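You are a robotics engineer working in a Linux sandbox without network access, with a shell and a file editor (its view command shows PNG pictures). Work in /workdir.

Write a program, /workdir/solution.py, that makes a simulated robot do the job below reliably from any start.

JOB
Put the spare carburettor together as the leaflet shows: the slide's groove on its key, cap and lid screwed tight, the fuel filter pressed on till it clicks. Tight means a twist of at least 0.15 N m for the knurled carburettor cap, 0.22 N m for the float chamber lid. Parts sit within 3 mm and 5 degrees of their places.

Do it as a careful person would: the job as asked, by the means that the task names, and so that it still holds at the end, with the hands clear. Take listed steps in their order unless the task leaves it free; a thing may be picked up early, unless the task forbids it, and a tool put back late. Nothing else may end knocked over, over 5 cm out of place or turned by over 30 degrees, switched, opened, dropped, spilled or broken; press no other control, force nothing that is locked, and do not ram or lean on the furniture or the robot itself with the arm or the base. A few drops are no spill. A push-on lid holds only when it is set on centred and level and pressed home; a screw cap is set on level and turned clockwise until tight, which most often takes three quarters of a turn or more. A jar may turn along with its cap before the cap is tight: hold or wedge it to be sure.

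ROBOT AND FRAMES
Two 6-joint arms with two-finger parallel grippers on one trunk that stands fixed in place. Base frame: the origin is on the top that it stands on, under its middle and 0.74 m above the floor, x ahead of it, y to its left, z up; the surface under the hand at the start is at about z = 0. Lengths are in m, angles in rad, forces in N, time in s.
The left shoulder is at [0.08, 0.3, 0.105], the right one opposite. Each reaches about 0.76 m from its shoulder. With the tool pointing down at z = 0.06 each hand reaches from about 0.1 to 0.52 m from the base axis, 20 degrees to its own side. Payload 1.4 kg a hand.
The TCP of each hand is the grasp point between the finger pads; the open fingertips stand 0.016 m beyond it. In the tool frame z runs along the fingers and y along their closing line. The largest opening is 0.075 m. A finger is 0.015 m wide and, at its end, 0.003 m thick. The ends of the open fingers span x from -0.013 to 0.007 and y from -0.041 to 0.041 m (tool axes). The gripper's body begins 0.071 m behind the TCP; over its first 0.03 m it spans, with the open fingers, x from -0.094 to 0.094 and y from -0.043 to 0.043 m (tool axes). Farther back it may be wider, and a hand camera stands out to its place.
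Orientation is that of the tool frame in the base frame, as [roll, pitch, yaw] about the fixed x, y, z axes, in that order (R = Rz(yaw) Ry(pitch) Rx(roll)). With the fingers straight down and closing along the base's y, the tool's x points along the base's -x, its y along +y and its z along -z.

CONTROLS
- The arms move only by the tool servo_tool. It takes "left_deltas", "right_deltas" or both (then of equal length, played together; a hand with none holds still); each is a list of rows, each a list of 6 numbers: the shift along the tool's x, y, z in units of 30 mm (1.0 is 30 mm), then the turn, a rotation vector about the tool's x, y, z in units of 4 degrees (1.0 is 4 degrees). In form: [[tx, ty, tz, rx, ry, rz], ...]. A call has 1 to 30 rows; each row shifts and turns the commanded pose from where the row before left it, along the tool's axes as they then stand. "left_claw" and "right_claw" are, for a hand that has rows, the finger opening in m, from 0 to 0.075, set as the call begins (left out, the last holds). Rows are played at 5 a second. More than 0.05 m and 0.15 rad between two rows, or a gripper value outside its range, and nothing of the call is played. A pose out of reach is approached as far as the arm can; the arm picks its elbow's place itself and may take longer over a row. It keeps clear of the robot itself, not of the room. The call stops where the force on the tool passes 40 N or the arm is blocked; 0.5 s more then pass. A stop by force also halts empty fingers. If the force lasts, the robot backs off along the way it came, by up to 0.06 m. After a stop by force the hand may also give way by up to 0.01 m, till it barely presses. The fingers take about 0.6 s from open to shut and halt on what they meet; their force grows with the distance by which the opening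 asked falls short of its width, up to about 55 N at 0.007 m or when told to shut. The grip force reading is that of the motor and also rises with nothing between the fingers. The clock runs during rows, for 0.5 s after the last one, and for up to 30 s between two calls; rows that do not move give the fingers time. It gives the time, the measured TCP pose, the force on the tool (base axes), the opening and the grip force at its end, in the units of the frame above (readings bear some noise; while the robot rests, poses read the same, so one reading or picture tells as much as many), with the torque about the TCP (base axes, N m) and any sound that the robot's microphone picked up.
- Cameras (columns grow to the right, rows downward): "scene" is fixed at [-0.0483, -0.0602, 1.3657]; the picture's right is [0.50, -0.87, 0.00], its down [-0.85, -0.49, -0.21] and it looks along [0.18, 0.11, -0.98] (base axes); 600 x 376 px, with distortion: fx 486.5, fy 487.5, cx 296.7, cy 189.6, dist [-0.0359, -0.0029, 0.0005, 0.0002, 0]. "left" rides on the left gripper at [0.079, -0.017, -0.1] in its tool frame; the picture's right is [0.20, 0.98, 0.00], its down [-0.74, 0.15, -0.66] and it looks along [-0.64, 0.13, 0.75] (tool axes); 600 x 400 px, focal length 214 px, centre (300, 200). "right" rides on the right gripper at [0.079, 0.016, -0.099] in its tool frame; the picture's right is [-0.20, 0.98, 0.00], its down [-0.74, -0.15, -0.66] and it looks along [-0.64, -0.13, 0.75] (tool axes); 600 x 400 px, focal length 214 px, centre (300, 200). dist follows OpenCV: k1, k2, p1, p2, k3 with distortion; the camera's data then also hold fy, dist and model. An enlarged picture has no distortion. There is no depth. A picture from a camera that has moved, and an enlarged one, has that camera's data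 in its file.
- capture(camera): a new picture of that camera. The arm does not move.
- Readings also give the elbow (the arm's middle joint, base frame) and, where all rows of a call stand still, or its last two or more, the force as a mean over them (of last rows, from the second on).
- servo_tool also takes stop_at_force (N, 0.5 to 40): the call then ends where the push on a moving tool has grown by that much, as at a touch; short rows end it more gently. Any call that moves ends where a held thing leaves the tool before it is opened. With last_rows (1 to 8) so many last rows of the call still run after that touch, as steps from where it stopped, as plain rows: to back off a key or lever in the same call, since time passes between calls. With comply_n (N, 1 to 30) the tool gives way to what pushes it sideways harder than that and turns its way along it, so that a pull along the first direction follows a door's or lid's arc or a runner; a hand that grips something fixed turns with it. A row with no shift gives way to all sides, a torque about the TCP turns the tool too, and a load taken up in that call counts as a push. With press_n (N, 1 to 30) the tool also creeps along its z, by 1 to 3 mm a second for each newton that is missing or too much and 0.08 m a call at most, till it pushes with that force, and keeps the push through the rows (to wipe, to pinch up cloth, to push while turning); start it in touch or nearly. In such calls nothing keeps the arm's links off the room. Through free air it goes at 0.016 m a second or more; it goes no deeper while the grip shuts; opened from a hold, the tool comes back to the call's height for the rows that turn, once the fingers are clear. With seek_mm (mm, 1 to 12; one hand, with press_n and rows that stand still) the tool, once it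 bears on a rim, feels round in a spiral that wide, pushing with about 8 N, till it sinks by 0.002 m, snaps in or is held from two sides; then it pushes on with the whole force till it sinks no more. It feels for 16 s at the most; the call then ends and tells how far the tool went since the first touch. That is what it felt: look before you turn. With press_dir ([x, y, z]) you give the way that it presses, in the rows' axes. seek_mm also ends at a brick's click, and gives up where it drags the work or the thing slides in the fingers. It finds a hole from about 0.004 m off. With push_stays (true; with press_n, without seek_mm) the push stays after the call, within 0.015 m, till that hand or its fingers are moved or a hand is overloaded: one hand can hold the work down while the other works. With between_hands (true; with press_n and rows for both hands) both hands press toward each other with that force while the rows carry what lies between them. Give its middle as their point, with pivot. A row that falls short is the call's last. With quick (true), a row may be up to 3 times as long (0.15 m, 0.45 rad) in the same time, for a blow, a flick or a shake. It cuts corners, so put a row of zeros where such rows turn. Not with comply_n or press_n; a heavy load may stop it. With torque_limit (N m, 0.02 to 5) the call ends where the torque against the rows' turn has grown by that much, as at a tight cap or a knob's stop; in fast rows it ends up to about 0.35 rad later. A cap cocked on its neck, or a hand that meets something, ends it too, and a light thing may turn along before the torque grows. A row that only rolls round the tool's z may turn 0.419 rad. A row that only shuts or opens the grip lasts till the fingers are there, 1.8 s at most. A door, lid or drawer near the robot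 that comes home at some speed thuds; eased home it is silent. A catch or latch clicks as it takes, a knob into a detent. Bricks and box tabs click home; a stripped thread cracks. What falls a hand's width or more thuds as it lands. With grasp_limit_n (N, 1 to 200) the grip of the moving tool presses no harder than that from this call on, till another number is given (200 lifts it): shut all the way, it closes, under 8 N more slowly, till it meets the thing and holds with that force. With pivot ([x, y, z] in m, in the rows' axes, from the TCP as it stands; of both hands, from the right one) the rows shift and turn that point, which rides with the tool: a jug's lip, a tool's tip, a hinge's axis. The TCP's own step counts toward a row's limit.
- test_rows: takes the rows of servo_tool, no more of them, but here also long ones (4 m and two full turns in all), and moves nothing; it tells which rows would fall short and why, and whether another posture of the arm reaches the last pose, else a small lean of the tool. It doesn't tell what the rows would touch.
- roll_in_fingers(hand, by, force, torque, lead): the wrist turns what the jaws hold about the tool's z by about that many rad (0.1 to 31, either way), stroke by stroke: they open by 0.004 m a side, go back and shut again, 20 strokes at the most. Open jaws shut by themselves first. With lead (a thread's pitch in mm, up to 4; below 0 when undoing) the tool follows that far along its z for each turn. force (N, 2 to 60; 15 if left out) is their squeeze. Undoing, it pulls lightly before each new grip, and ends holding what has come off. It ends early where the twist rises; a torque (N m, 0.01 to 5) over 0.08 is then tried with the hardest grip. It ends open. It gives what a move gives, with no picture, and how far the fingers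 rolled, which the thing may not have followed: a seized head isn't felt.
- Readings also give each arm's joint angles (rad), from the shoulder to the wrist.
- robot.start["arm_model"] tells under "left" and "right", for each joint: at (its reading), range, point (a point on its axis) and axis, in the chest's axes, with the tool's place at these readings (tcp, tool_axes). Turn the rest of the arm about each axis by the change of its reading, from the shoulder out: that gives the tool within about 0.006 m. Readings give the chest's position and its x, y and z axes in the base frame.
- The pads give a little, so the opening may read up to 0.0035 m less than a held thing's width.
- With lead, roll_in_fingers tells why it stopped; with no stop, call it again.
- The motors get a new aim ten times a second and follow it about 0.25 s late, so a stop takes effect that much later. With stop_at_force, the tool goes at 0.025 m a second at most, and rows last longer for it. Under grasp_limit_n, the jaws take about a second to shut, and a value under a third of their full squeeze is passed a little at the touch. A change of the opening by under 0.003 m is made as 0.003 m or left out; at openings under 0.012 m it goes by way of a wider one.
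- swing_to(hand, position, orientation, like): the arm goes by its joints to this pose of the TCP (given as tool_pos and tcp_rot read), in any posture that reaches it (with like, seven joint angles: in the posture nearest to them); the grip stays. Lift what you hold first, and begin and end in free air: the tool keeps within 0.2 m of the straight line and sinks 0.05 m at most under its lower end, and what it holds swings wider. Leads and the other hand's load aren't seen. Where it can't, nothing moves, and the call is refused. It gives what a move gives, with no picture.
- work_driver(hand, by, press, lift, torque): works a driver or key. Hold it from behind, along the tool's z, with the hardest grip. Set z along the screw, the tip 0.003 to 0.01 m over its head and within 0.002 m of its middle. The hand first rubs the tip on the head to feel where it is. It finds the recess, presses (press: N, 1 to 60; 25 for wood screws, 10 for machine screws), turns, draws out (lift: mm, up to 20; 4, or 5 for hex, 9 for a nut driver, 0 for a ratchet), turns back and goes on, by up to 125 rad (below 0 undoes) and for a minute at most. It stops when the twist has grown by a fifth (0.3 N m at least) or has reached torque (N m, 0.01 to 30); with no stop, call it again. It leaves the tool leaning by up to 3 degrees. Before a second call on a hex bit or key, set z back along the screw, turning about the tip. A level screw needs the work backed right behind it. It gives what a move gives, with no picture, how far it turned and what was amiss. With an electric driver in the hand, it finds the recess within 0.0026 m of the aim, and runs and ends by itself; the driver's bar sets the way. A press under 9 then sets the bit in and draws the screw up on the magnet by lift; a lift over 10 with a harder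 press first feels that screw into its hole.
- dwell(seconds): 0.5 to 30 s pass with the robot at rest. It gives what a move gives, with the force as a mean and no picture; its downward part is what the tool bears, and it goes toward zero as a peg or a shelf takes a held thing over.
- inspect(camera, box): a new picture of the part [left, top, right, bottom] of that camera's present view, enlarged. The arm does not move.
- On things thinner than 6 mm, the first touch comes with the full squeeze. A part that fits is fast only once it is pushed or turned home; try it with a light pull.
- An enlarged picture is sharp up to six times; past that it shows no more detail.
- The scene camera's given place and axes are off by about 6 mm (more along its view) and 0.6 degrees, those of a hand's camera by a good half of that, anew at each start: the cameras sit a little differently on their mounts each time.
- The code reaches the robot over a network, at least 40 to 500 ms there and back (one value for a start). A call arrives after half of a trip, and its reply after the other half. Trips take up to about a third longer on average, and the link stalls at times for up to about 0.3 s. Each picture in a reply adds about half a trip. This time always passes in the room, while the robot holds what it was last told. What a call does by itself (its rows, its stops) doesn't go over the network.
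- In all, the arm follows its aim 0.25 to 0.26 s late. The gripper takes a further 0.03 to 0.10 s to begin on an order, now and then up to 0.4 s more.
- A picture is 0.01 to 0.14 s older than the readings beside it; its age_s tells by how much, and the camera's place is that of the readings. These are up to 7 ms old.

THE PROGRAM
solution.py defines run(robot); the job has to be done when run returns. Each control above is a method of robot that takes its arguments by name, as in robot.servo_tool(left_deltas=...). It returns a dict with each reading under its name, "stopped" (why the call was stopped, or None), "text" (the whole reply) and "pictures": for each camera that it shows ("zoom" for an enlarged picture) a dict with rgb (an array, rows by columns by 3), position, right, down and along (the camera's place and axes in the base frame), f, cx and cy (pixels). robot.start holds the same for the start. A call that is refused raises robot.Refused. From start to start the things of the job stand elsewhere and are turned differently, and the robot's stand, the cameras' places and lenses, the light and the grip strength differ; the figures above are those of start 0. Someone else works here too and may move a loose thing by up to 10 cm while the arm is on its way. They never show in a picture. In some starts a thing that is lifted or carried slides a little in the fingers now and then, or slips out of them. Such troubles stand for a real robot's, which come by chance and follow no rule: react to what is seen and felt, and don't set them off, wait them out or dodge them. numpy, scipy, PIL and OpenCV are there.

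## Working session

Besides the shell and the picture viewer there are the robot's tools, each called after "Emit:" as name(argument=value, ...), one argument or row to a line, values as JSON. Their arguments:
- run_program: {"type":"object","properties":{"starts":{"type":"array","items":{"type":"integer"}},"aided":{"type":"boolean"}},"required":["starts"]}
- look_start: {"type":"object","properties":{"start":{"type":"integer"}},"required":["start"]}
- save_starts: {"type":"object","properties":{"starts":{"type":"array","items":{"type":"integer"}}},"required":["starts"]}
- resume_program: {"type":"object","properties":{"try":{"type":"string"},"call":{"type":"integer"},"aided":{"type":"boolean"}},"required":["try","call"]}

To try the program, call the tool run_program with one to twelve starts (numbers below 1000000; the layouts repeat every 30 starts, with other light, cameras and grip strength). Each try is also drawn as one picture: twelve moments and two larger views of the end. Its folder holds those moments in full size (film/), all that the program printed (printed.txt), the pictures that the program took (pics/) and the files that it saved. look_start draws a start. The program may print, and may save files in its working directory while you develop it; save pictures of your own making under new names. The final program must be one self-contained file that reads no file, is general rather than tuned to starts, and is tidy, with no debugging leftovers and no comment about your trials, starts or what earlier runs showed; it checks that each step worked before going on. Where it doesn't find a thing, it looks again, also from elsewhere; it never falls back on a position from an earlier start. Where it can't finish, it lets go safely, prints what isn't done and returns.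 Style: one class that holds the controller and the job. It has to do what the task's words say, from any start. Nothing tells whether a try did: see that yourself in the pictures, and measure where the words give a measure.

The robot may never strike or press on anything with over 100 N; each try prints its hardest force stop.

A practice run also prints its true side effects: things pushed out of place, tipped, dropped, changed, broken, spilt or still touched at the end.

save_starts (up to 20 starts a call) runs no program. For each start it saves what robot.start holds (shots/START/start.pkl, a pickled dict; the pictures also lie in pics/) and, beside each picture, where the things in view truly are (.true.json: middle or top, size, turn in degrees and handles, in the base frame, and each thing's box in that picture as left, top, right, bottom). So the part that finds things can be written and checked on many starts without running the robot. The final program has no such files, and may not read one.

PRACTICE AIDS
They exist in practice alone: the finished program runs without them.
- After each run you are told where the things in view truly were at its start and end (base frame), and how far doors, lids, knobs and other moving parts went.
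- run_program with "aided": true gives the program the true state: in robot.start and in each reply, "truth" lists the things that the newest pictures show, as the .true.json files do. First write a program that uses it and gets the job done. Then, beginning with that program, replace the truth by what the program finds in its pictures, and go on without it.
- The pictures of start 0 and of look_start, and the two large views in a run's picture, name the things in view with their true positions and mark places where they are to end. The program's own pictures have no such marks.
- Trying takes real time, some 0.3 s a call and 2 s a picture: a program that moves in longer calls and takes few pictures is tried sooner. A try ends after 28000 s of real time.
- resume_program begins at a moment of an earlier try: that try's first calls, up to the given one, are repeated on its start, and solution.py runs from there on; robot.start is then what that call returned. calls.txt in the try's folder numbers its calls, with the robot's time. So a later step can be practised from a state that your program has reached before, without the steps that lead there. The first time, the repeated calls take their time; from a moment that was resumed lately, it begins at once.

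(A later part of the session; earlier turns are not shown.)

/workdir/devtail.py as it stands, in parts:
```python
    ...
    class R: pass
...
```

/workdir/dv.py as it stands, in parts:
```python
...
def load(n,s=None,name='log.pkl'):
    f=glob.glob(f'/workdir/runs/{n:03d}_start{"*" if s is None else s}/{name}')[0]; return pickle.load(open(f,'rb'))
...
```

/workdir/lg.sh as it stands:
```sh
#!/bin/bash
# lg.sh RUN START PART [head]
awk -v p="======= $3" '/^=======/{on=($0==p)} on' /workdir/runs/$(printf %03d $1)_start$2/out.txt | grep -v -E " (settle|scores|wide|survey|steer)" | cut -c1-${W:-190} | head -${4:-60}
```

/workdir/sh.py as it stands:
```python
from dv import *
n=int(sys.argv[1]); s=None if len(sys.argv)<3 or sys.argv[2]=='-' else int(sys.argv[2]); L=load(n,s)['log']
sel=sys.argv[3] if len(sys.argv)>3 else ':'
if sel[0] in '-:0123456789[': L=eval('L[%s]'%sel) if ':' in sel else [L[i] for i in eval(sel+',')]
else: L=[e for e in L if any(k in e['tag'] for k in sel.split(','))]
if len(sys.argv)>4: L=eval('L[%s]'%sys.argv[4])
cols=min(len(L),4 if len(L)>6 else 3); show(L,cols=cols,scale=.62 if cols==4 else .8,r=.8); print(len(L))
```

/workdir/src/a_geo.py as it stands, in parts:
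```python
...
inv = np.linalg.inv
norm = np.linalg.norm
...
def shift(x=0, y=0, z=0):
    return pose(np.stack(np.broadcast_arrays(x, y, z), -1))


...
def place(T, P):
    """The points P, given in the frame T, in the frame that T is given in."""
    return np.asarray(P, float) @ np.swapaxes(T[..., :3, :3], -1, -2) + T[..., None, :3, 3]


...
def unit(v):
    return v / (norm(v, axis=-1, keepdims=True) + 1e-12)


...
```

```bash
cd /workdir; for d in runs/032_*; do echo -n "$d "; grep CHECKPOINT $d/out.txt | awk '{printf "%s:%s ",$2,$3}'; echo; done; W=170 ./lg.sh 32 32 spring 42
```

```text
runs/032_start30 prepare:99 slide:151 needle:207 
runs/032_start32 prepare:91 slide:143 needle:197 
runs/032_start33 prepare:88 slide:189 needle:243 spring:289 cap:387 float:440 washer:502 lid:595 filter:641 
runs/032_start35 prepare:99 
runs/032_start37 prepare:94 slide:146 needle:201 spring:296 cap:406 float:665 
runs/032_start38 prepare:86 slide:136 needle:189 spring:281 cap:377 float:443 washer:510 lid:608 filter:652 
runs/032_start40 prepare:96 slide:146 needle:202 spring:312 cap:414 float:485 washer:596 lid:722 filter:770 
runs/032_start43 prepare:107 slide:159 needle:213 spring:258 cap:360 float:412 washer:488 lid:595 filter:642 
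runs/032_start44 prepare:85 slide:135 needle:189 
runs/032_start46 prepare:88 slide:296 needle:352 spring:682 cap:779 float:832 washer:897 lid:1057 
runs/032_start47 prepare:102 slide:158 needle:214 spring:538 cap:659 float:713 washer:797 lid:889 filter:962 
runs/032_start48 prepare:93 slide:145 needle:201 spring:289 cap:398 float:452 
======= spring
  425 #200 spot 0.77414334 spring [313.12 115.17  13.84] 0.19
  425 #200 plan spring left [300.  -5.] 1 0.12 0.24 None
  434 #203 lying spring 0.906428 [ 0.82 -0.44  0.    0.09 -0.16 -1.98]
  440 #207 lying spring 0.92576516 [-0.38 -0.05  0.   -0.2  -0.01 -0.77]
  447 #211 grip 10.40 49.30
  450 #213 held spring 0.73 [ 0.24  2.96 -0.13] [ 0.94 -0.48 -2.43] 10.40 50.10
  450 #213 seat ease 0.22 78
  455 #215 body 0.70 [-0.55 -0.68 -0.37  0.02 -0.03 -0.08]
  455 #216 held spring 0.74 [-0.18  0.39 -0.07] [ 0.12 -0.   -0.08] 10.40 50.50
  461 #220 body 0.68 [ 0.37 -0.7   0.11 -0.03 -0.08  0.06]
  461 #221 held spring 0.75 [-0.37 -3.56  0.05] [-1.03  0.17  1.45] 10.40 50.40
  481 #236 sunk [ 0.25  0.77  0.21  0.23 -0.49  0.22  0.46  0.9   0.14  0.56  0.01  0.36  0.19  1.04]
  481 #237 held spring 0.56 [ 1.14 29.49 -2.66] [ 9.59 -1.23 -9.68] 10.20 50.30
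  481 #237 inserted 9.99 78 False True
  486 #239 body 0.71 [-0.06 -0.47 -0.38  0.   -0.06  0.03]
  486 #240 held spring 0.63 [ 0.42 -4.97 -3.07] [-1.23 -0.59 -0.32] 10.20 49.50
  495 #244 body 0.70 [ 0.75  0.02 -0.18 -0.05 -0.03  0.08]
  495 #245 held spring 0.63 [ 0.53 -1.66 -0.24] [-0.47 -0.08  0.04] 10.20 49.40
  505 #252 blocked 13.85 [ 0.06 -0.45  5.58] [ 0.67 -1.17  0.  ] [0.4  1.65 2.87 4.18 5.58]
  505 #253 held spring 0.64 [-0.76 -7.28 -0.3 ] [-1.52  0.27  1.17] 10.10 50.60
  505 #253 inserted 19.15 78 False True
  508 #255 body 0.69 [ 0.79  0.64 -1.47  0.02 -0.    0.04]
  508 #256 held spring 0.70 [ -1.44 -10.93  -1.2 ] [-2.14  0.52  2.14] 9.90 49.70
  513 #258 body 0.66 [ 0.64  1.55 -1.24  0.11 -0.    0.11]
  513 #259 held spring 0.77 [-2.23 -8.89 -1.02] [-2.05  0.76  2.26] 10.10 49.80
  533 #273 sunk [-0.65  0.66  1.68  1.51  2.69 -1.49 -2.12 -1.74 -2.58 -2.48 -1.44 -0.25  1.07  1.71]
  533 #274 held spring 0.65 [ -1.86 -26.22  -4.22] [-7.53 -0.12 -7.15] 10.10 50.00
  533 #274 inserted 8.55 78 False True
  538 #276 body 0.70 [ 0.65  1.15 -0.31  0.04 -0.07  0.26]
  538 #277 held spring 0.70 [-0.01  2.93  0.73] [ 0.46 -0.05  0.91] 10.10 50.20
  543 #279 body 0.66 [-0.95  1.91 -0.76  0.06  0.1   0.08]
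  543 #280 held spring 0.75 [0.1  2.42 1.95] [ 0.13 -0.11  1.48] 10.10 50.00
  554 #287 blocked 10.77 [-0.65  4.17 -1.61] [2.16 2.5  0.  ] [-5.98 -5.21 -4.48 -3.92 -3.39 -2.32 -1.61]
  554 #288 held spring 0.67 [ 0.58  2.08 -0.46] [ 1.4  -0.19 -3.37] 9.90 50.10
  554 #288 inserted 12.77 78 False False
  557 #290 body 0.62 [-1.17  1.86 -0.6   0.03  0.15  0.15]
  557 #291 held spring 0.74 [-0.08  0.06 -0.75] [ 0.13  0.08 -0.52] 9.90 50.10
   ! servo_tool None ['left hand out of reach, approached as far as the arm can: row 1 (row 1: joint 4 at its end (1 is at the shoulder); short by 0.003 m and 0.035 rad)'
  559 #293 body 0.63 [-1.18  1.87 -0.57  0.02  0.16  0.17]
  559 #294 held spring 0.71 [-1.1  -1.08  0.74] [ 0.22  0.11 -1.32] 9.90 49.90
  570 #301 blocked 10.77 [0.78 4.73 0.84] [2.5 2.5 0. ] [-4.8  -4.22 -2.42 -2.51 -1.36 -0.47  0.84]
```

```bash
cd /workdir; for s in 46 47 37 38 40 48; do echo == $s; W=130 ./lg.sh 32 $s spring 400 | grep -E 'plan|inserted|site|NO' | head -24; done; echo; for s in 33 46; do echo == $s; W=130 ./lg.sh 32 $s slide 400 | grep -E 'plan|inserted|site|NO|LOST' | head -24; done
```

```text
== 46
  858 #356 plan spring left [0. 0.] 1 -0.04 0.32 None
  912 #396 inserted 9.23 76 False True
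  935 #417 inserted 13.68 76 False True
  954 #432 inserted 17.86 76 False False
  970 #450 inserted 15.93 76 False False
  992 #474 inserted 7.51 76 False False
 1005 #489 inserted 16.57 76 False False
 1018 #504 inserted 17.09 76 False False
 1034 #521 inserted 16.74 76 False False
 1057 #546 inserted 6.34 76 False False
 1074 #564 inserted 17.65 76 False False
 1089 #581 inserted 16.92 76 False False
 1114 #592 plan spring left [0. 0.] 1 -0.05 0.32 None
 1164 #629 inserted 10.66 76 False True
 1189 #651 inserted 9.64 76 False False
 1213 #677 inserted 1.34 76 False True
 1219 #682 site spring 0.858547 [-0.25 -0.27  2.77  2.96 -0.55 -0.  ]
== 47
  449 #217 plan spring left [270.  -5.] 1 0.12 0.24 None
  503 #254 inserted 10.79 76 False True
  535 #280 inserted 9.65 76 False True
  558 #297 inserted 18.24 76 False True
  583 #317 inserted 11.99 76 False False
  610 #342 inserted 3.21 76 False False
  632 #362 inserted 11.82 76 False False
  659 #387 inserted 5.26 76 False True
  682 #408 inserted 11.21 76 False False
  709 #434 inserted 3.18 76 False False
  734 #455 inserted 10.99 76 False False
  762 #481 inserted 3.68 76 False True
  792 #494 plan spring left [80.  0.] 1 0.11 0.32 None
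  850 #533 inserted 1.68 78 False True
  859 #538 site spring 0.88873357 [-0.34  0.27  6.68 -2.07 -2.68  0.  ]
== 37
  378 #204 plan spring left [250. -10.] 1 -0.25 0.17 None
  431 #244 inserted 8.00 76 False True
  454 #265 inserted 10.30 76 False False
  479 #291 inserted -0.40 76 False True
  490 #296 site spring 0.8719048 [ 0.3  -0.09  3.72  1.99  0.7   0.  ]
== 38
  438 #192 plan spring left [330.  -5.] 1 0.06 0.25 None
  503 #229 inserted 3.91 76 False True
  535 #250 inserted 10.29 76 False False
  571 #276 inserted -0.58 76 False False
  582 #281 site spring 0.8856073 [-0.19  0.21  3.93 -1.22 -1.6  -0.  ]
== 40
  422 #205 plan spring left [  0. -10.] 1 -0.13 0.15 None
  439 #212 plan spring left [100.  10.] 0 -0.24 0.18 None
  465 #223 plan spring left [110.  10.] 1 -0.15 0.15 None
  521 #261 inserted 7.10 78 False True
  546 #282 inserted 6.64 78 False False
  574 #307 inserted 0.60 78 False False
  583 #312 site spring 0.802765 [-0.21 -0.26  2.12  1.65  0.25 -0.  ]
== 48
  374 #204 plan spring left [310. -10.] 2 -0.09 0.07 None
  422 #241 inserted 8.59 76 False True
  443 #258 inserted 16.92 76 False True
  469 #284 inserted 0.52 76 False True
  476 #289 site spring 0.8893671 [-0.36  0.1   2.86 -1.87 -1.74  0.  ]

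== 33
  212 #91 plan slide left [  0. -90.] 3 -4.30 0.42 (array([388.5 ,  54.72,  10.  ]), array([-0.5 , -0.87,  0.  ]))
  274 #112 plan slide right [180.  45.] 0 -1.96 -0.70 (array([300., 140.,   0.]), array([0., 0., 1.]))
  364 #141 plan slide left [200.   0.] 0 0.21 0.41 None
  422 #184 inserted 0.80 70 False False
  428 #189 site slide 0.83 [-0.    0.03  0.88 -0.33 -0.2  -0.  ]
== 46
  231 #97 plan slide left [190.   0.] 0 0.01 0.36 None
  253 #109 LOST slide 0.00 38.10
  263 #115 plan slide right [180.  45.] 2 -2.17 -0.71 (array([160., -60.,   0.]), array([0., 0., 1.]))
  687 #245 plan slide left [60.  0.] 0 0.03 0.36 None
  762 #291 inserted 0.24 70 False False
  769 #296 site slide 0.98 [-0.01 -0.01  0.84 -0.16 -0.11  0.  ]
```

```bash
cd /workdir; for s in 0 1 2 4 6 9 11 12 13 15 16 19; do echo -n "$s: "; W=130 ./lg.sh 29 $s spring 400 | grep -E 'inserted' | awk '{printf "%s ",$4}'; echo; done; cat dv.py | head -30; cat t38.py; grep -n 'def spring_view' -A22 src/*.py | cut -d- -f3-
```

```text
0: 
1: 0.75 
2: 0.54 
4: 14.79 15.42 10.69 16.27 8.96 16.43 8.80 15.12 16.35 18.21 16.11 0.73 
6: 6.61 6.50 6.55 7.44 7.09 6.33 6.49 6.16 6.48 6.90 6.55 1.33 
9: 0.30 
11: 6.18 0.03 
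12: -0.00 
13: 1.43 
15: -1.19 
16: 6.18 7.33 6.82 5.48 3.86 4.64 6.58 4.90 15.59 17.02 18.11 6.64 5.75 11.47 8.38 6.66 11.24 12.75 8.15 10.00 9.87 10.07 5.46 8.72 8.27 7.06 7.69 3.33 2.01 4.56 4.85 -0.77 3.29 
19: 2.11 
# offline helpers
import pickle,glob,os,sys,json,time
for f in sorted(glob.glob('/workdir/src/[a-h]_*.py')): exec(compile(open(f).read(),f,'exec'))
np.set_printoptions(precision=2,suppress=True,linewidth=200)
def load(n,s=None,name='log.pkl'):
    f=glob.glob(f'/workdir/runs/{n:03d}_start{"*" if s is None else s}/{name}')[0]; return pickle.load(open(f,'rb'))
def cam_of(p): return from_six(to_six(pose(1000*np.array(p['position']),np.array([p['right'],p['down'],p['along']]).T)))
def read_of(r,h): return pose(1000*np.array(r[h+'_tool_pos']),Rotation.from_euler('xyz',r[h+'_tcp_rot']).as_matrix())
def tile(ims,out='/workdir/v/a.png',cols=3,scale=1):
    ims=[(np.clip(i,0,1)*255).astype(np.uint8) if i.dtype!=np.uint8 else i for i in ims]
    ims=[np.dstack([i]*3) if i.ndim==2 else i for i in ims]
    if scale!=1: ims=[cv2.resize(i,None,fx=scale,fy=scale,interpolation=cv2.INTER_AREA if scale<1 else cv2.INTER_CUBIC) for i in ims]
    h=max(i.shape[0] for i in ims);w=max(i.shape[1] for i in ims);rows=-(-len(ims)//cols)
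    M=np.zeros((h*rows,w*cols,3),np.uint8)
    for k,i in enumerate(ims): M[k//cols*h:k//cols*h+i.shape[0],k%cols*w:k%cols*w+i.shape[1]]=i
    cv2.imwrite(out,M[:,:,::-1])
def im8(view,gain=1): return (np.clip(view['rgb']*gain,0,1)*255).astype(np.uint8)
def dots(im,uv,col=(0,255,0),r=0):
    for u,v in uv:
        if abs(u)<1e4 and abs(v)<1e4:
            if r==0:
                if 0<=round(v)<im.shape[0] and 0<=round(u)<im.shape[1]: im[round(v),round(u)]=col
            else: cv2.circle(im,(int(round(u*8)),int(round(v*8))),int(r*8),col,-1,cv2.LINE_AA,3)
    return im
def draw(view,thing,T,im=None,col=(0,255,0),sp=1.0,r=0,gain=1):
    return dots(im8(view,gain) if im is None else im,edges_in(view,thing,T,sp)[1],col,r)
def text(im,s,y=14): cv2.putText(im,s,(3,y),0,0.5,(255,255,0),1,cv2.LINE_AA); return im
def bundle(g,free,obs,poses,sigmas,leeway=(20,20,20,.3,.3,.3),sp=1.0,gl=3.0,verbose=True):
    """obs: (fn(g)->shape, view, pose index)"""
    g=dict(g); nf=len(free); n=nf+6*len(poses); start=[T.copy() for T in poses]; g0=np.array([g[f] for f in free])
from dv import *
run=int(sys.argv[1]); name=sys.argv[2]
for f in sorted(glob.glob(f'runs/{run:03d}_start*/log.pkl')):
    s=int(f.split('start')[1].split('/')[0]); body=None; rows=[]
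    for e in pickle.load(open(f,'rb'))['log']:
        if e['tag']=='body' and e['T'] is not None: body=e['T']@shift(z=-75); tb=e['t']
        if e['tag']=='held '+name and body is not None and e['t']-tb<3 and SHORT[name] in e['truth']:
            t=e['truth'][SHORT[name]]; c=np.array(e['truth']['spare carburettor']['centre'])*[1000,1000,0]
            true=np.array(t['centre'])*1000-c
            T=inv(body)@e['T']; est=place(T,[PARTS[name]['length']/2*Z])[0]
            h=min(e['tools'],key=lambda h:norm((e['tools'][h]-e['T'])[:3,3])); y=unit((inv(body)@e['tools'][h])[:3,1]*(1,1,0)); R=np.array([np.cross(y,Z),y,Z])
            rows.append(np.r_[R@(est-true),R@(true-place(PARTS[name]['site'],[0*Z])[0]),R@T[:3,2]*57,t['tilt']][[0,1,2,3,4,6,7,9]])
    if rows:
        rows=np.array(rows); print(s,len(rows),'est-true',rows[:22,:3].mean(0),'| first true off',rows[min(1,len(rows)-1),3:5],'est tilt',rows[min(1,len(rows)-1),5:7],'true tilt',rows[:8,7])
        if len(sys.argv)>3 and s==int(sys.argv[3]): print(rows[1::2])
src/e_find.py:75:def spring_view(view, near):
    """The view with nothing in it but the outline of the spring, if that shows near the point."""
    size = view['f'] / norm(near - view['camera'][:3, 3])
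    mask = cv2.morphologyEx(np.uint8(colour_mask(view, 'spring')), cv2.MORPH_CLOSE, np.ones((int(1.5 * size) | 1,) * 2))
    found = [p for p in patches(mask, 12 * size ** 2) if norm(p - project(view, near), axis=1).min() < 14 * size]
    return dict(mask_view(view, np.vstack(found) if found else [(0, 0)]), spring=True)


def spots_of(view, shown, name):
    """Places where a patch of the part's colour shows, the largest patch first."""
    mask = cv2.morphologyEx(np.uint8(colour_mask(view, name) & shown), cv2.MORPH_CLOSE, np.ones((5, 5)))
    spots = []
    for pixels in patches(mask, 12):
        middle = ground(view, (pixels.min(0) + pixels.max(0)) / 2, 15)[0]
        size = view['f'] / norm(middle - view['camera'][:3, 3])
        if len(pixels) > PARTS[name]['patch'] * size ** 2 and np.ptp(pixels, axis=0).max() < 100 * size:
            spots.append(middle)
    return spots


def oriented(view, T):
    """The slide's pose, with its open end and its groove where the view shows them."""
    thing, eye = PARTS['slide']['shape'], view['camera'][:3, 3]
```

```bash
cd /workdir; cat src/b_vis.py
```

```text
# ------------------------------------------------------------------ shapes and their edges

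def shape(rings=(), walls=(), lines=(), tubes=(), hulls=()):
    """A thing's edges and the solids that hide them; round pieces lie about the z axis.

    rings: (radius, z, side), with side 1 or -1 for the near or the far half alone;
    walls: (radius, z, radius, z); lines: pairs of points; tubes: (inner radius, outer
    radius, bottom, top); hulls: sets of corner points.
    """
    own = np.eye(4)
    return dict(rings=[(own, *r) for r in rings], walls=[(own, *w) for w in walls],
                lines=[(own, np.array(ends, float)) for ends in lines],
                tubes=[(own, *t) for t in tubes],
                hulls=[(own, np.unique(ConvexHull(h).equations.round(6), axis=0)) for h in hulls])


def join(*pieces):
    """One shape from pairs of a pose and a shape."""
    return {kind: [(T @ item[0], *item[1:]) for T, piece in pieces for item in piece[kind]]
            for kind in ('rings', 'walls', 'lines', 'tubes', 'hulls')}


def corners(xs, ys, zs):
    return np.stack(grid(xs, ys, zs), 1).astype(float)


def chain(points):
    return list(zip(points[:-1], points[1:]))


def hidden(solid, P, eye, slack=0.25):
    """Which of the points P the shape hides from the eye."""
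    reach = norm(eye - P, axis=1)
    rays = (eye - P) / reach[:, None]
    out = np.zeros(len(P), bool)
    for T, inner, outer, bottom, top in solid['tubes']:
        o, d = (P - T[:3, 3]) @ T[:3, :3], rays @ T[:3, :3] + 1e-9
        flat = (d[:, :2] ** 2).sum(1)
        mid = -(o[:, :2] * d[:, :2]).sum(1) / flat
        half_out, half_in = (np.sqrt(np.maximum(mid ** 2 - ((o[:, :2] ** 2).sum(1) - r * r) / flat, 0))
                             for r in (outer - slack, inner + slack))
        ends = np.sort((np.array([bottom + slack, top - slack]) - o[:, 2:]) / d[:, 2:])
        enter = np.maximum(np.maximum(mid - half_out, ends[:, 0]), 0)
        leave = np.minimum(np.minimum(mid + half_out, ends[:, 1]), reach)
        out |= (leave > enter) & ((inner == 0) | (enter < mid - half_in) | (leave > mid + half_in))
    for T, planes in solid['hulls']:
        o, d = (P - T[:3, 3]) @ T[:3, :3], rays @ T[:3, :3] @ planes[:, :3].T + 1e-9
        t = -(o @ planes[:, :3].T + planes[:, 3] + slack) / d
        out |= (np.minimum(np.where(d > 0, t, np.inf).min(1), reach)
                > np.maximum(np.where(d < 0, t, 0).max(1), 0))
    return out


def outline(thing, eye, spacing):
    """Points and directions of the edges that the thing shows to the eye, in its own frame."""
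    points, ways = [], []

    def add_line(T, a, b):
        n = max(2, int(norm(b - a) / spacing))
        points.append(place(T, a + np.outer((np.arange(n) + 0.5) / n, b - a)))
        ways.append(np.tile(T[:3, :3] @ unit(b - a), (n, 1)))

    for T, radius, z, side in thing['rings']:
        P = ring(radius, z, max(8, int(2 * PI * radius / spacing)))
        P = P[side * ((place(inv(T), [eye]) - P) * P)[:, :2].sum(1) >= 0]
        points.append(place(T, P))
        ways.append(unit(np.cross(Z, P)) @ T[:3, :3].T)
    for T, r0, z0, r1, z1 in thing['walls']:
        e = place(inv(T), [eye])[0]
        level = (r0 + (r1 - r0) * (e[2] - z0) / (z1 - z0)) / (np.hypot(*e[:2]) + 1e-9)
        if abs(level) < 0.95:
            for a in np.arctan2(e[1], e[0]) + np.arccos(level) * np.array([1, -1]):
                out = np.array([np.cos(a), np.sin(a), 0])
                add_line(T, r0 * out + z0 * Z, r1 * out + z1 * Z)
    for T, ends in thing['lines']:
        add_line(T, *ends)
    points, ways = np.vstack(points), np.vstack(ways)
    shown = ~hidden(thing, points, eye)
    return points[shown], ways[shown]


# ------------------------------------------------------------------ pictures

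def make_view(picture, camera, cover):
    """A picture with its camera's pose and the shape of whatever stands before the lens."""
    rgb = picture['rgb'].astype(np.float32) / 255
    return dict(rgb=rgb, soft=cv2.GaussianBlur(np.sqrt(rgb + 0.01), (0, 0), 0.8), camera=camera,
                f=picture['f'], centre=np.array([picture['cx'], picture['cy']]) - 0.5, cover=cover)


def project(view, P):
    Q = (P - view['camera'][:3, 3]) @ view['camera'][:3, :3]
    return Q[..., :2] / np.maximum(Q[..., 2:], 1) * view['f'] + view['centre']


def ground(view, uv, z):
    """Where the rays through the pixels meet the level z."""
    uv = np.atleast_2d(uv)
    rays = np.c_[(uv - view['centre']) / view['f'], np.ones(len(uv))] @ view['camera'][:3, :3].T
    eye = view['camera'][:3, 3]
    return eye + rays * (z - eye[2]) / np.minimum(rays[:, 2:], -1e-3)


def sample(image, uv):
    uv = uv.astype(np.float32)
    return cv2.remap(image, uv[..., 0], uv[..., 1], cv2.INTER_LINEAR, borderMode=cv2.BORDER_REPLICATE)


def in_sight(view, P):
    uv = project(view, P)
    inside = (uv > 2).all(1) & (uv < np.array(view['rgb'].shape[1::-1]) - 3).all(1)
    return inside & ~hidden(view['cover'], P, view['camera'][:3, 3], -1.0)


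def edges_in(view, thing, T, spacing):
    """The thing's visible edge points: in the world, in the picture, and their normals there."""
    P, ways = outline(thing, place(inv(T), [view['camera'][:3, 3]])[0], spacing)
    P, ways = place(T, P), ways @ T[:3, :3].T
    shown = in_sight(view, P)
    P, ways = P[shown], ways[shown]
    uv = project(view, P)
    return P, uv, unit(project(view, P + 0.1 * ways) - uv) @ np.array([[0, 1], [-1, 0]])


def nearest_edge(view, uv, normals, sigma):
    """Offset along each normal to the likeliest edge in the picture, and a weight for it."""
    reach = np.ceil(2.5 * sigma) + 2
    steps = np.arange(-reach, reach + 0.1, 0.5)
    spots = uv[:, None] + steps[:, None] * normals[:, None]
    along = (normals @ np.array([[0, 1], [-1, 0]]))[:, None]
    line = sum(sample(view['soft'], spots + k * along) for k in (-1.5, 0, 1.5)) / 3
    slope, steps = norm(line[:, 4:] - line[:, :-4], axis=2) / 2, steps[3:-3]
    mid = slope[:, 1:-1]
    peaks = (mid > slope[:, :-2]) & (mid >= slope[:, 2:])
    merit = peaks * mid / (mid + 0.03) * np.exp(-0.5 * (steps / sigma) ** 2)
    i, j = np.arange(len(uv)), merit.argmax(1)
    a, b, c = slope[i, j], slope[i, j + 1], slope[i, j + 2]
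    found = merit[i, j] > 0
    offset = steps[j] + 0.25 * (a - c) / np.minimum(a - 2 * b + c, -1e-9)
    return found * offset, found * b * b / (b * b + 0.015 ** 2)


def edge_terms(view, thing, T, sigma, spacing):
    """Edge points, their miss in sigmas, its change with a shift of each point, and weights."""
    P, uv, normals = edges_in(view, thing, T, spacing)
    if len(P) == 0:
        return P, np.zeros(0), P, np.zeros(0)
    R = view['camera'][:3, :3]
    Q = (P - view['camera'][:3, 3]) @ R
    pixels = max(1.0, sigma * view['f'] / np.median(Q[:, 2]))
    offset, weight = nearest_edge(view, uv, normals, pixels)
    change = np.c_[normals, -(normals * Q[:, :2]).sum(1) / Q[:, 2]] * view['f'] / Q[:, 2:]
    return P, offset / pixels, change @ R.T / pixels, weight


def match(view, thing, T, sigma, spacing):
    """How well the shape's edges lie on the picture's as it stands, from 0 to 1."""
    _, miss, _, weight = edge_terms(view, thing, T, sigma, spacing)
    return (weight / (1 + 4 * miss ** 2)).sum() / (len(miss) + 4)


def fit_edges(views, thing, T, sigmas, leeway=(20, 20, 20, .3, .3, .3), spacing=1.0):
    """Moves the shape from T onto its edges in the views; gives the pose and a score in 0..1.

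    sigmas: how far off (mm) edges are looked for in each round; leeway: how far the pose
    is expected to lie from T, in world axes.
    """
    start, stiff = T, 1 / np.array(leeway, float) ** 2
    things = thing if isinstance(thing, list) else [thing] * len(views)
    for sigma in sigmas:
        terms = [edge_terms(view, shown, T, sigma, spacing) for view, shown in zip(views, things)]
        P, miss, change, weight = (np.concatenate(part) for part in zip(*terms))
        if len(P) < 12:
            return start, 0.0
        A = np.c_[change, np.cross(P - T[:3, 3], change)]
        gone = np.r_[T[:3, 3] - start[:3, 3], to_six(T @ inv(start))[3:]]
        step = np.zeros(6)
        for _ in range(5):
            w = weight / (1 + 4 * (miss - A @ step) ** 2)
            step = np.linalg.solve((A.T * w) @ A + np.diag(stiff), (A.T * w) @ miss - stiff * gone)
        T = pose(T[:3, 3] + step[:3], from_six(step)[:3, :3] @ T[:3, :3])
    return T, w.mean()


def edge_maps(view, pixels):
    """How clear an edge of each of twelve directions is, on a grid that is that many pixels wide."""
    small = cv2.resize(view['soft'], None, fx=1 / pixels, fy=1 / pixels, interpolation=cv2.INTER_AREA)
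    du, dv = (cv2.Sobel(small, -1, k, 1 - k, scale=1 / 8) for k in (1, 0))
    maps = []
    for a in np.arange(12) * PI / 12:
        across, along = norm(du * np.cos(a) + dv * np.sin(a), axis=2), norm(dv * np.cos(a) - du * np.sin(a), axis=2)
        clear = np.maximum(across - 1.5 * along, 0)
        maps.append(cv2.blur(cv2.dilate(np.float32(clear / (clear + 0.015)), np.ones((3, 3))), (3, 3)))
    return np.array(maps)


def slide_about(view, thing, guesses, reach, grain=0.6):
    """Shifts each guess, level and by up to reach mm, to where it best matches the edges.

    Gives the shifted poses, the best first.
    """
    pixels = max(1.0, grain * view['f'] / norm(guesses[0][:3, 3] - view['camera'][:3, 3]))
    n = int(reach / grain)
    maps = np.pad(edge_maps(view, pixels), ((0, 0), (n + 1, n + 1), (n + 1, n + 1)))
    windows = np.lib.stride_tricks.sliding_window_view(maps, (2 * n + 1, 2 * n + 1), (1, 2))
    found = []
    for T in guesses:
        P, uv, normals = edges_in(view, thing, T, 3 * grain)
        if len(P) < 12:
            continue
        way = np.round(np.arctan2(normals[:, 1], normals[:, 0]) * 12 / PI).astype(int) % 12
        u, v = ((uv.T + 0.5) / pixels + 1).astype(int)
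        merit = windows[way, v, u].sum(0) / (len(P) + 5)
        moved = (np.array(np.unravel_index(merit.argmax(), merit.shape))[::-1] - n) * pixels
        middle = P.mean(0)
        found.append((merit.max(), pose(ground(view, project(view, middle) + moved, middle[2])[0] - middle) @ T))
    return [T for _, T in sorted(found, key=lambda item: -item[0])]
```

```bash
cd /workdir; cat > t45.py <<'E'
from dv import *
SH='slide spring'
for run in (32,29):
  for f in sorted(glob.glob(f'runs/{run:03d}_start*/log.pkl')):
    s=int(f.split('start')[1].split('/')[0]); body=None; n=0; out=[]
    for e in pickle.load(open(f,'rb'))['log']:
        if e['tag']=='body' and e['T'] is not None: body=e['T']@shift(z=-75); tb=e['t']
        if e['tag']=='lying spring': ly=e; n=0
        if e['tag']=='held spring' and SH in e['truth']:
            n+=1
            h=min(e['tools'],key=lambda h:norm((e['tools'][h]-e['T'])[:3,3])); tool=e['tools'][h]
            g=inv(tool)@e['T']; end=g[:3,3]
            if n==1: out.append('end1 %s'%end.round(1))
            if n==3:
                t=e['truth'][SH]; c=np.array(e['truth']['spare carburettor']['centre'])*[1000,1000,0]
                true=np.array(t['centre'])*1000-c
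                T=inv(body)@e['T']; est=place(T,[13*Z])[0]
                y=unit((inv(body)@tool)[:3,1]*(1,1,0)); R=np.array([np.cross(y,Z),y,Z])
                out.append('end3 %s est-true %s tilt est %s true %d score %.2f'%(end.round(1),(R@(est-true)).round(1),(R@T[:3,2]*57)[:2].round(1),t['tilt'],e['rest'][0])); break
    print(run,s,*out)
E
python3 t45.py; python3 sh.py 32 46 'held spring' 0:6
```

```text
32 30
32 32 end1 [ 1.  -0.5 32. ] end3 [ 0.1 -0.3 33.4] est-true [-0.9 -0.9  0.4] tilt est [-3.7 -0.6] true 3 score 0.75
32 33 end1 [-0.2  0.2 33.6] end3 [ 0.7 -0.2 32. ] est-true [ 0.8 -0.3 -0.4] tilt est [-0.5  0.2] true 6 score 0.71
32 35
32 37 end1 [ 1.4 -0.2 35.5] end3 [ 2.7 -0.2 34.5] est-true [0.  0.1 0.1] tilt est [1.8 0.3] true 1 score 0.74
32 38 end1 [-0.2  0.  34.5] end3 [-0.  -0.1 34.3] est-true [ 0.1  0.1 -0.2] tilt est [-0.3  0.2] true 1 score 0.72
32 40 end1 [-6.2  0.2 32.5] end3 [-5.9  0.2 32.3] est-true [-0.4 -0.   0.4] tilt est [-0.3  0.4] true 0 score 0.61
32 43 end1 [-0.2 -0.1 32.4] end3 [-0.2 -0.1 32.4] est-true [-0.2 -0.   0.6] tilt est [-3.7 -0.2] true 4 score 0.68
32 44 end1 [ 5.6  0.7 29.7]
32 46 end1 [-2.3  0.3 35.4] end3 [-2.5  0.3 35.6] est-true [ 0.8  0.3 -0.9] tilt est [ 1.3 -0.1] true 1 score 0.71
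32 47 end1 [ 0.5  0.  34. ] end3 [ 0.5 -0.1 33.9] est-true [ 1.5 -0.  -2.6] tilt est [-0.5  0.3] true 2 score 0.72
32 48 end1 [ 2.9  0.2 35.4] end3 [ 3.1  0.1 35.3] est-true [ 1.4  0.6 -1.4] tilt est [0.3 0.6] true 2 score 0.74
29 0
29 1 end1 [-0.1 -0.1 34.8] end3 [ 0.2 -0.2 34.6] est-true [ 1.6  0.4 -2.3] tilt est [-0.2  0.2] true 1 score 0.73
29 11 end1 [ 2.1  0.  35.1] end3 [ 2.5 -0.1 34.9] est-true [ 0.6  0.4 -0.6] tilt est [ 0.2 -0.3] true 0 score 0.75
29 12 end1 [-1.8  0.6 37.5] end3 [ 1.   0.3 33.6] est-true [-0.1  0.   0.7] tilt est [0.1 0.1] true 1 score 0.68
29 13 end1 [ 0.1  0.1 34.1] end3 [-0.3 -0.  34.7] est-true [ 1.1 -0.  -2.1] tilt est [0.4 0.1] true 0 score 0.76
29 15 end1 [ 1.2  0.3 37.4] end1 [ 3.6 -0.1 34.5] end3 [ 3.1 -0.2 34.9] est-true [ 0.4 -0.4 -0.8] tilt est [-0.1  0.2] true 0 score 0.70
29 16 end1 [-1.9  0.4 35. ] end3 [-2.   0.5 35.1] est-true [ 0.8  0.4 -1.1] tilt est [0.1 0.3] true 1 score 0.72
29 19 end1 [-0.1 -0.1 33.7] end3 [ 0.3 -0.1 33.4] est-true [-1.3 -0.   1.2] tilt est [0.5 0.2] true 2 score 0.77
29 2 end1 [-2.2 -0.4 32.4] end3 [-2.6 -0.4 32.9] est-true [-0.5 -0.1  1.2] tilt est [0.6 0.1] true 3 score 0.59
29 4 end1 [-2.6  0.  34. ] end3 [-2.8  0.1 34.1] est-true [-0.4 -0.3  1.2] tilt est [ 0.5 -0.1] true 1 score 0.73
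29 6 end1 [ 1.9  0.  34.7] end3 [ 2.4 -0.  34.7] est-true [ 0.7  0.1 -1.3] tilt est [-0.4 -0.1] true 1 score 0.77
29 9 end1 [-0.2  0.5 37.1] end3 [ 2.2  0.1 33.7] est-true [ 0.3  0.1 -1.3] tilt est [-0.2  0.8] true 1 score 0.72
6
```

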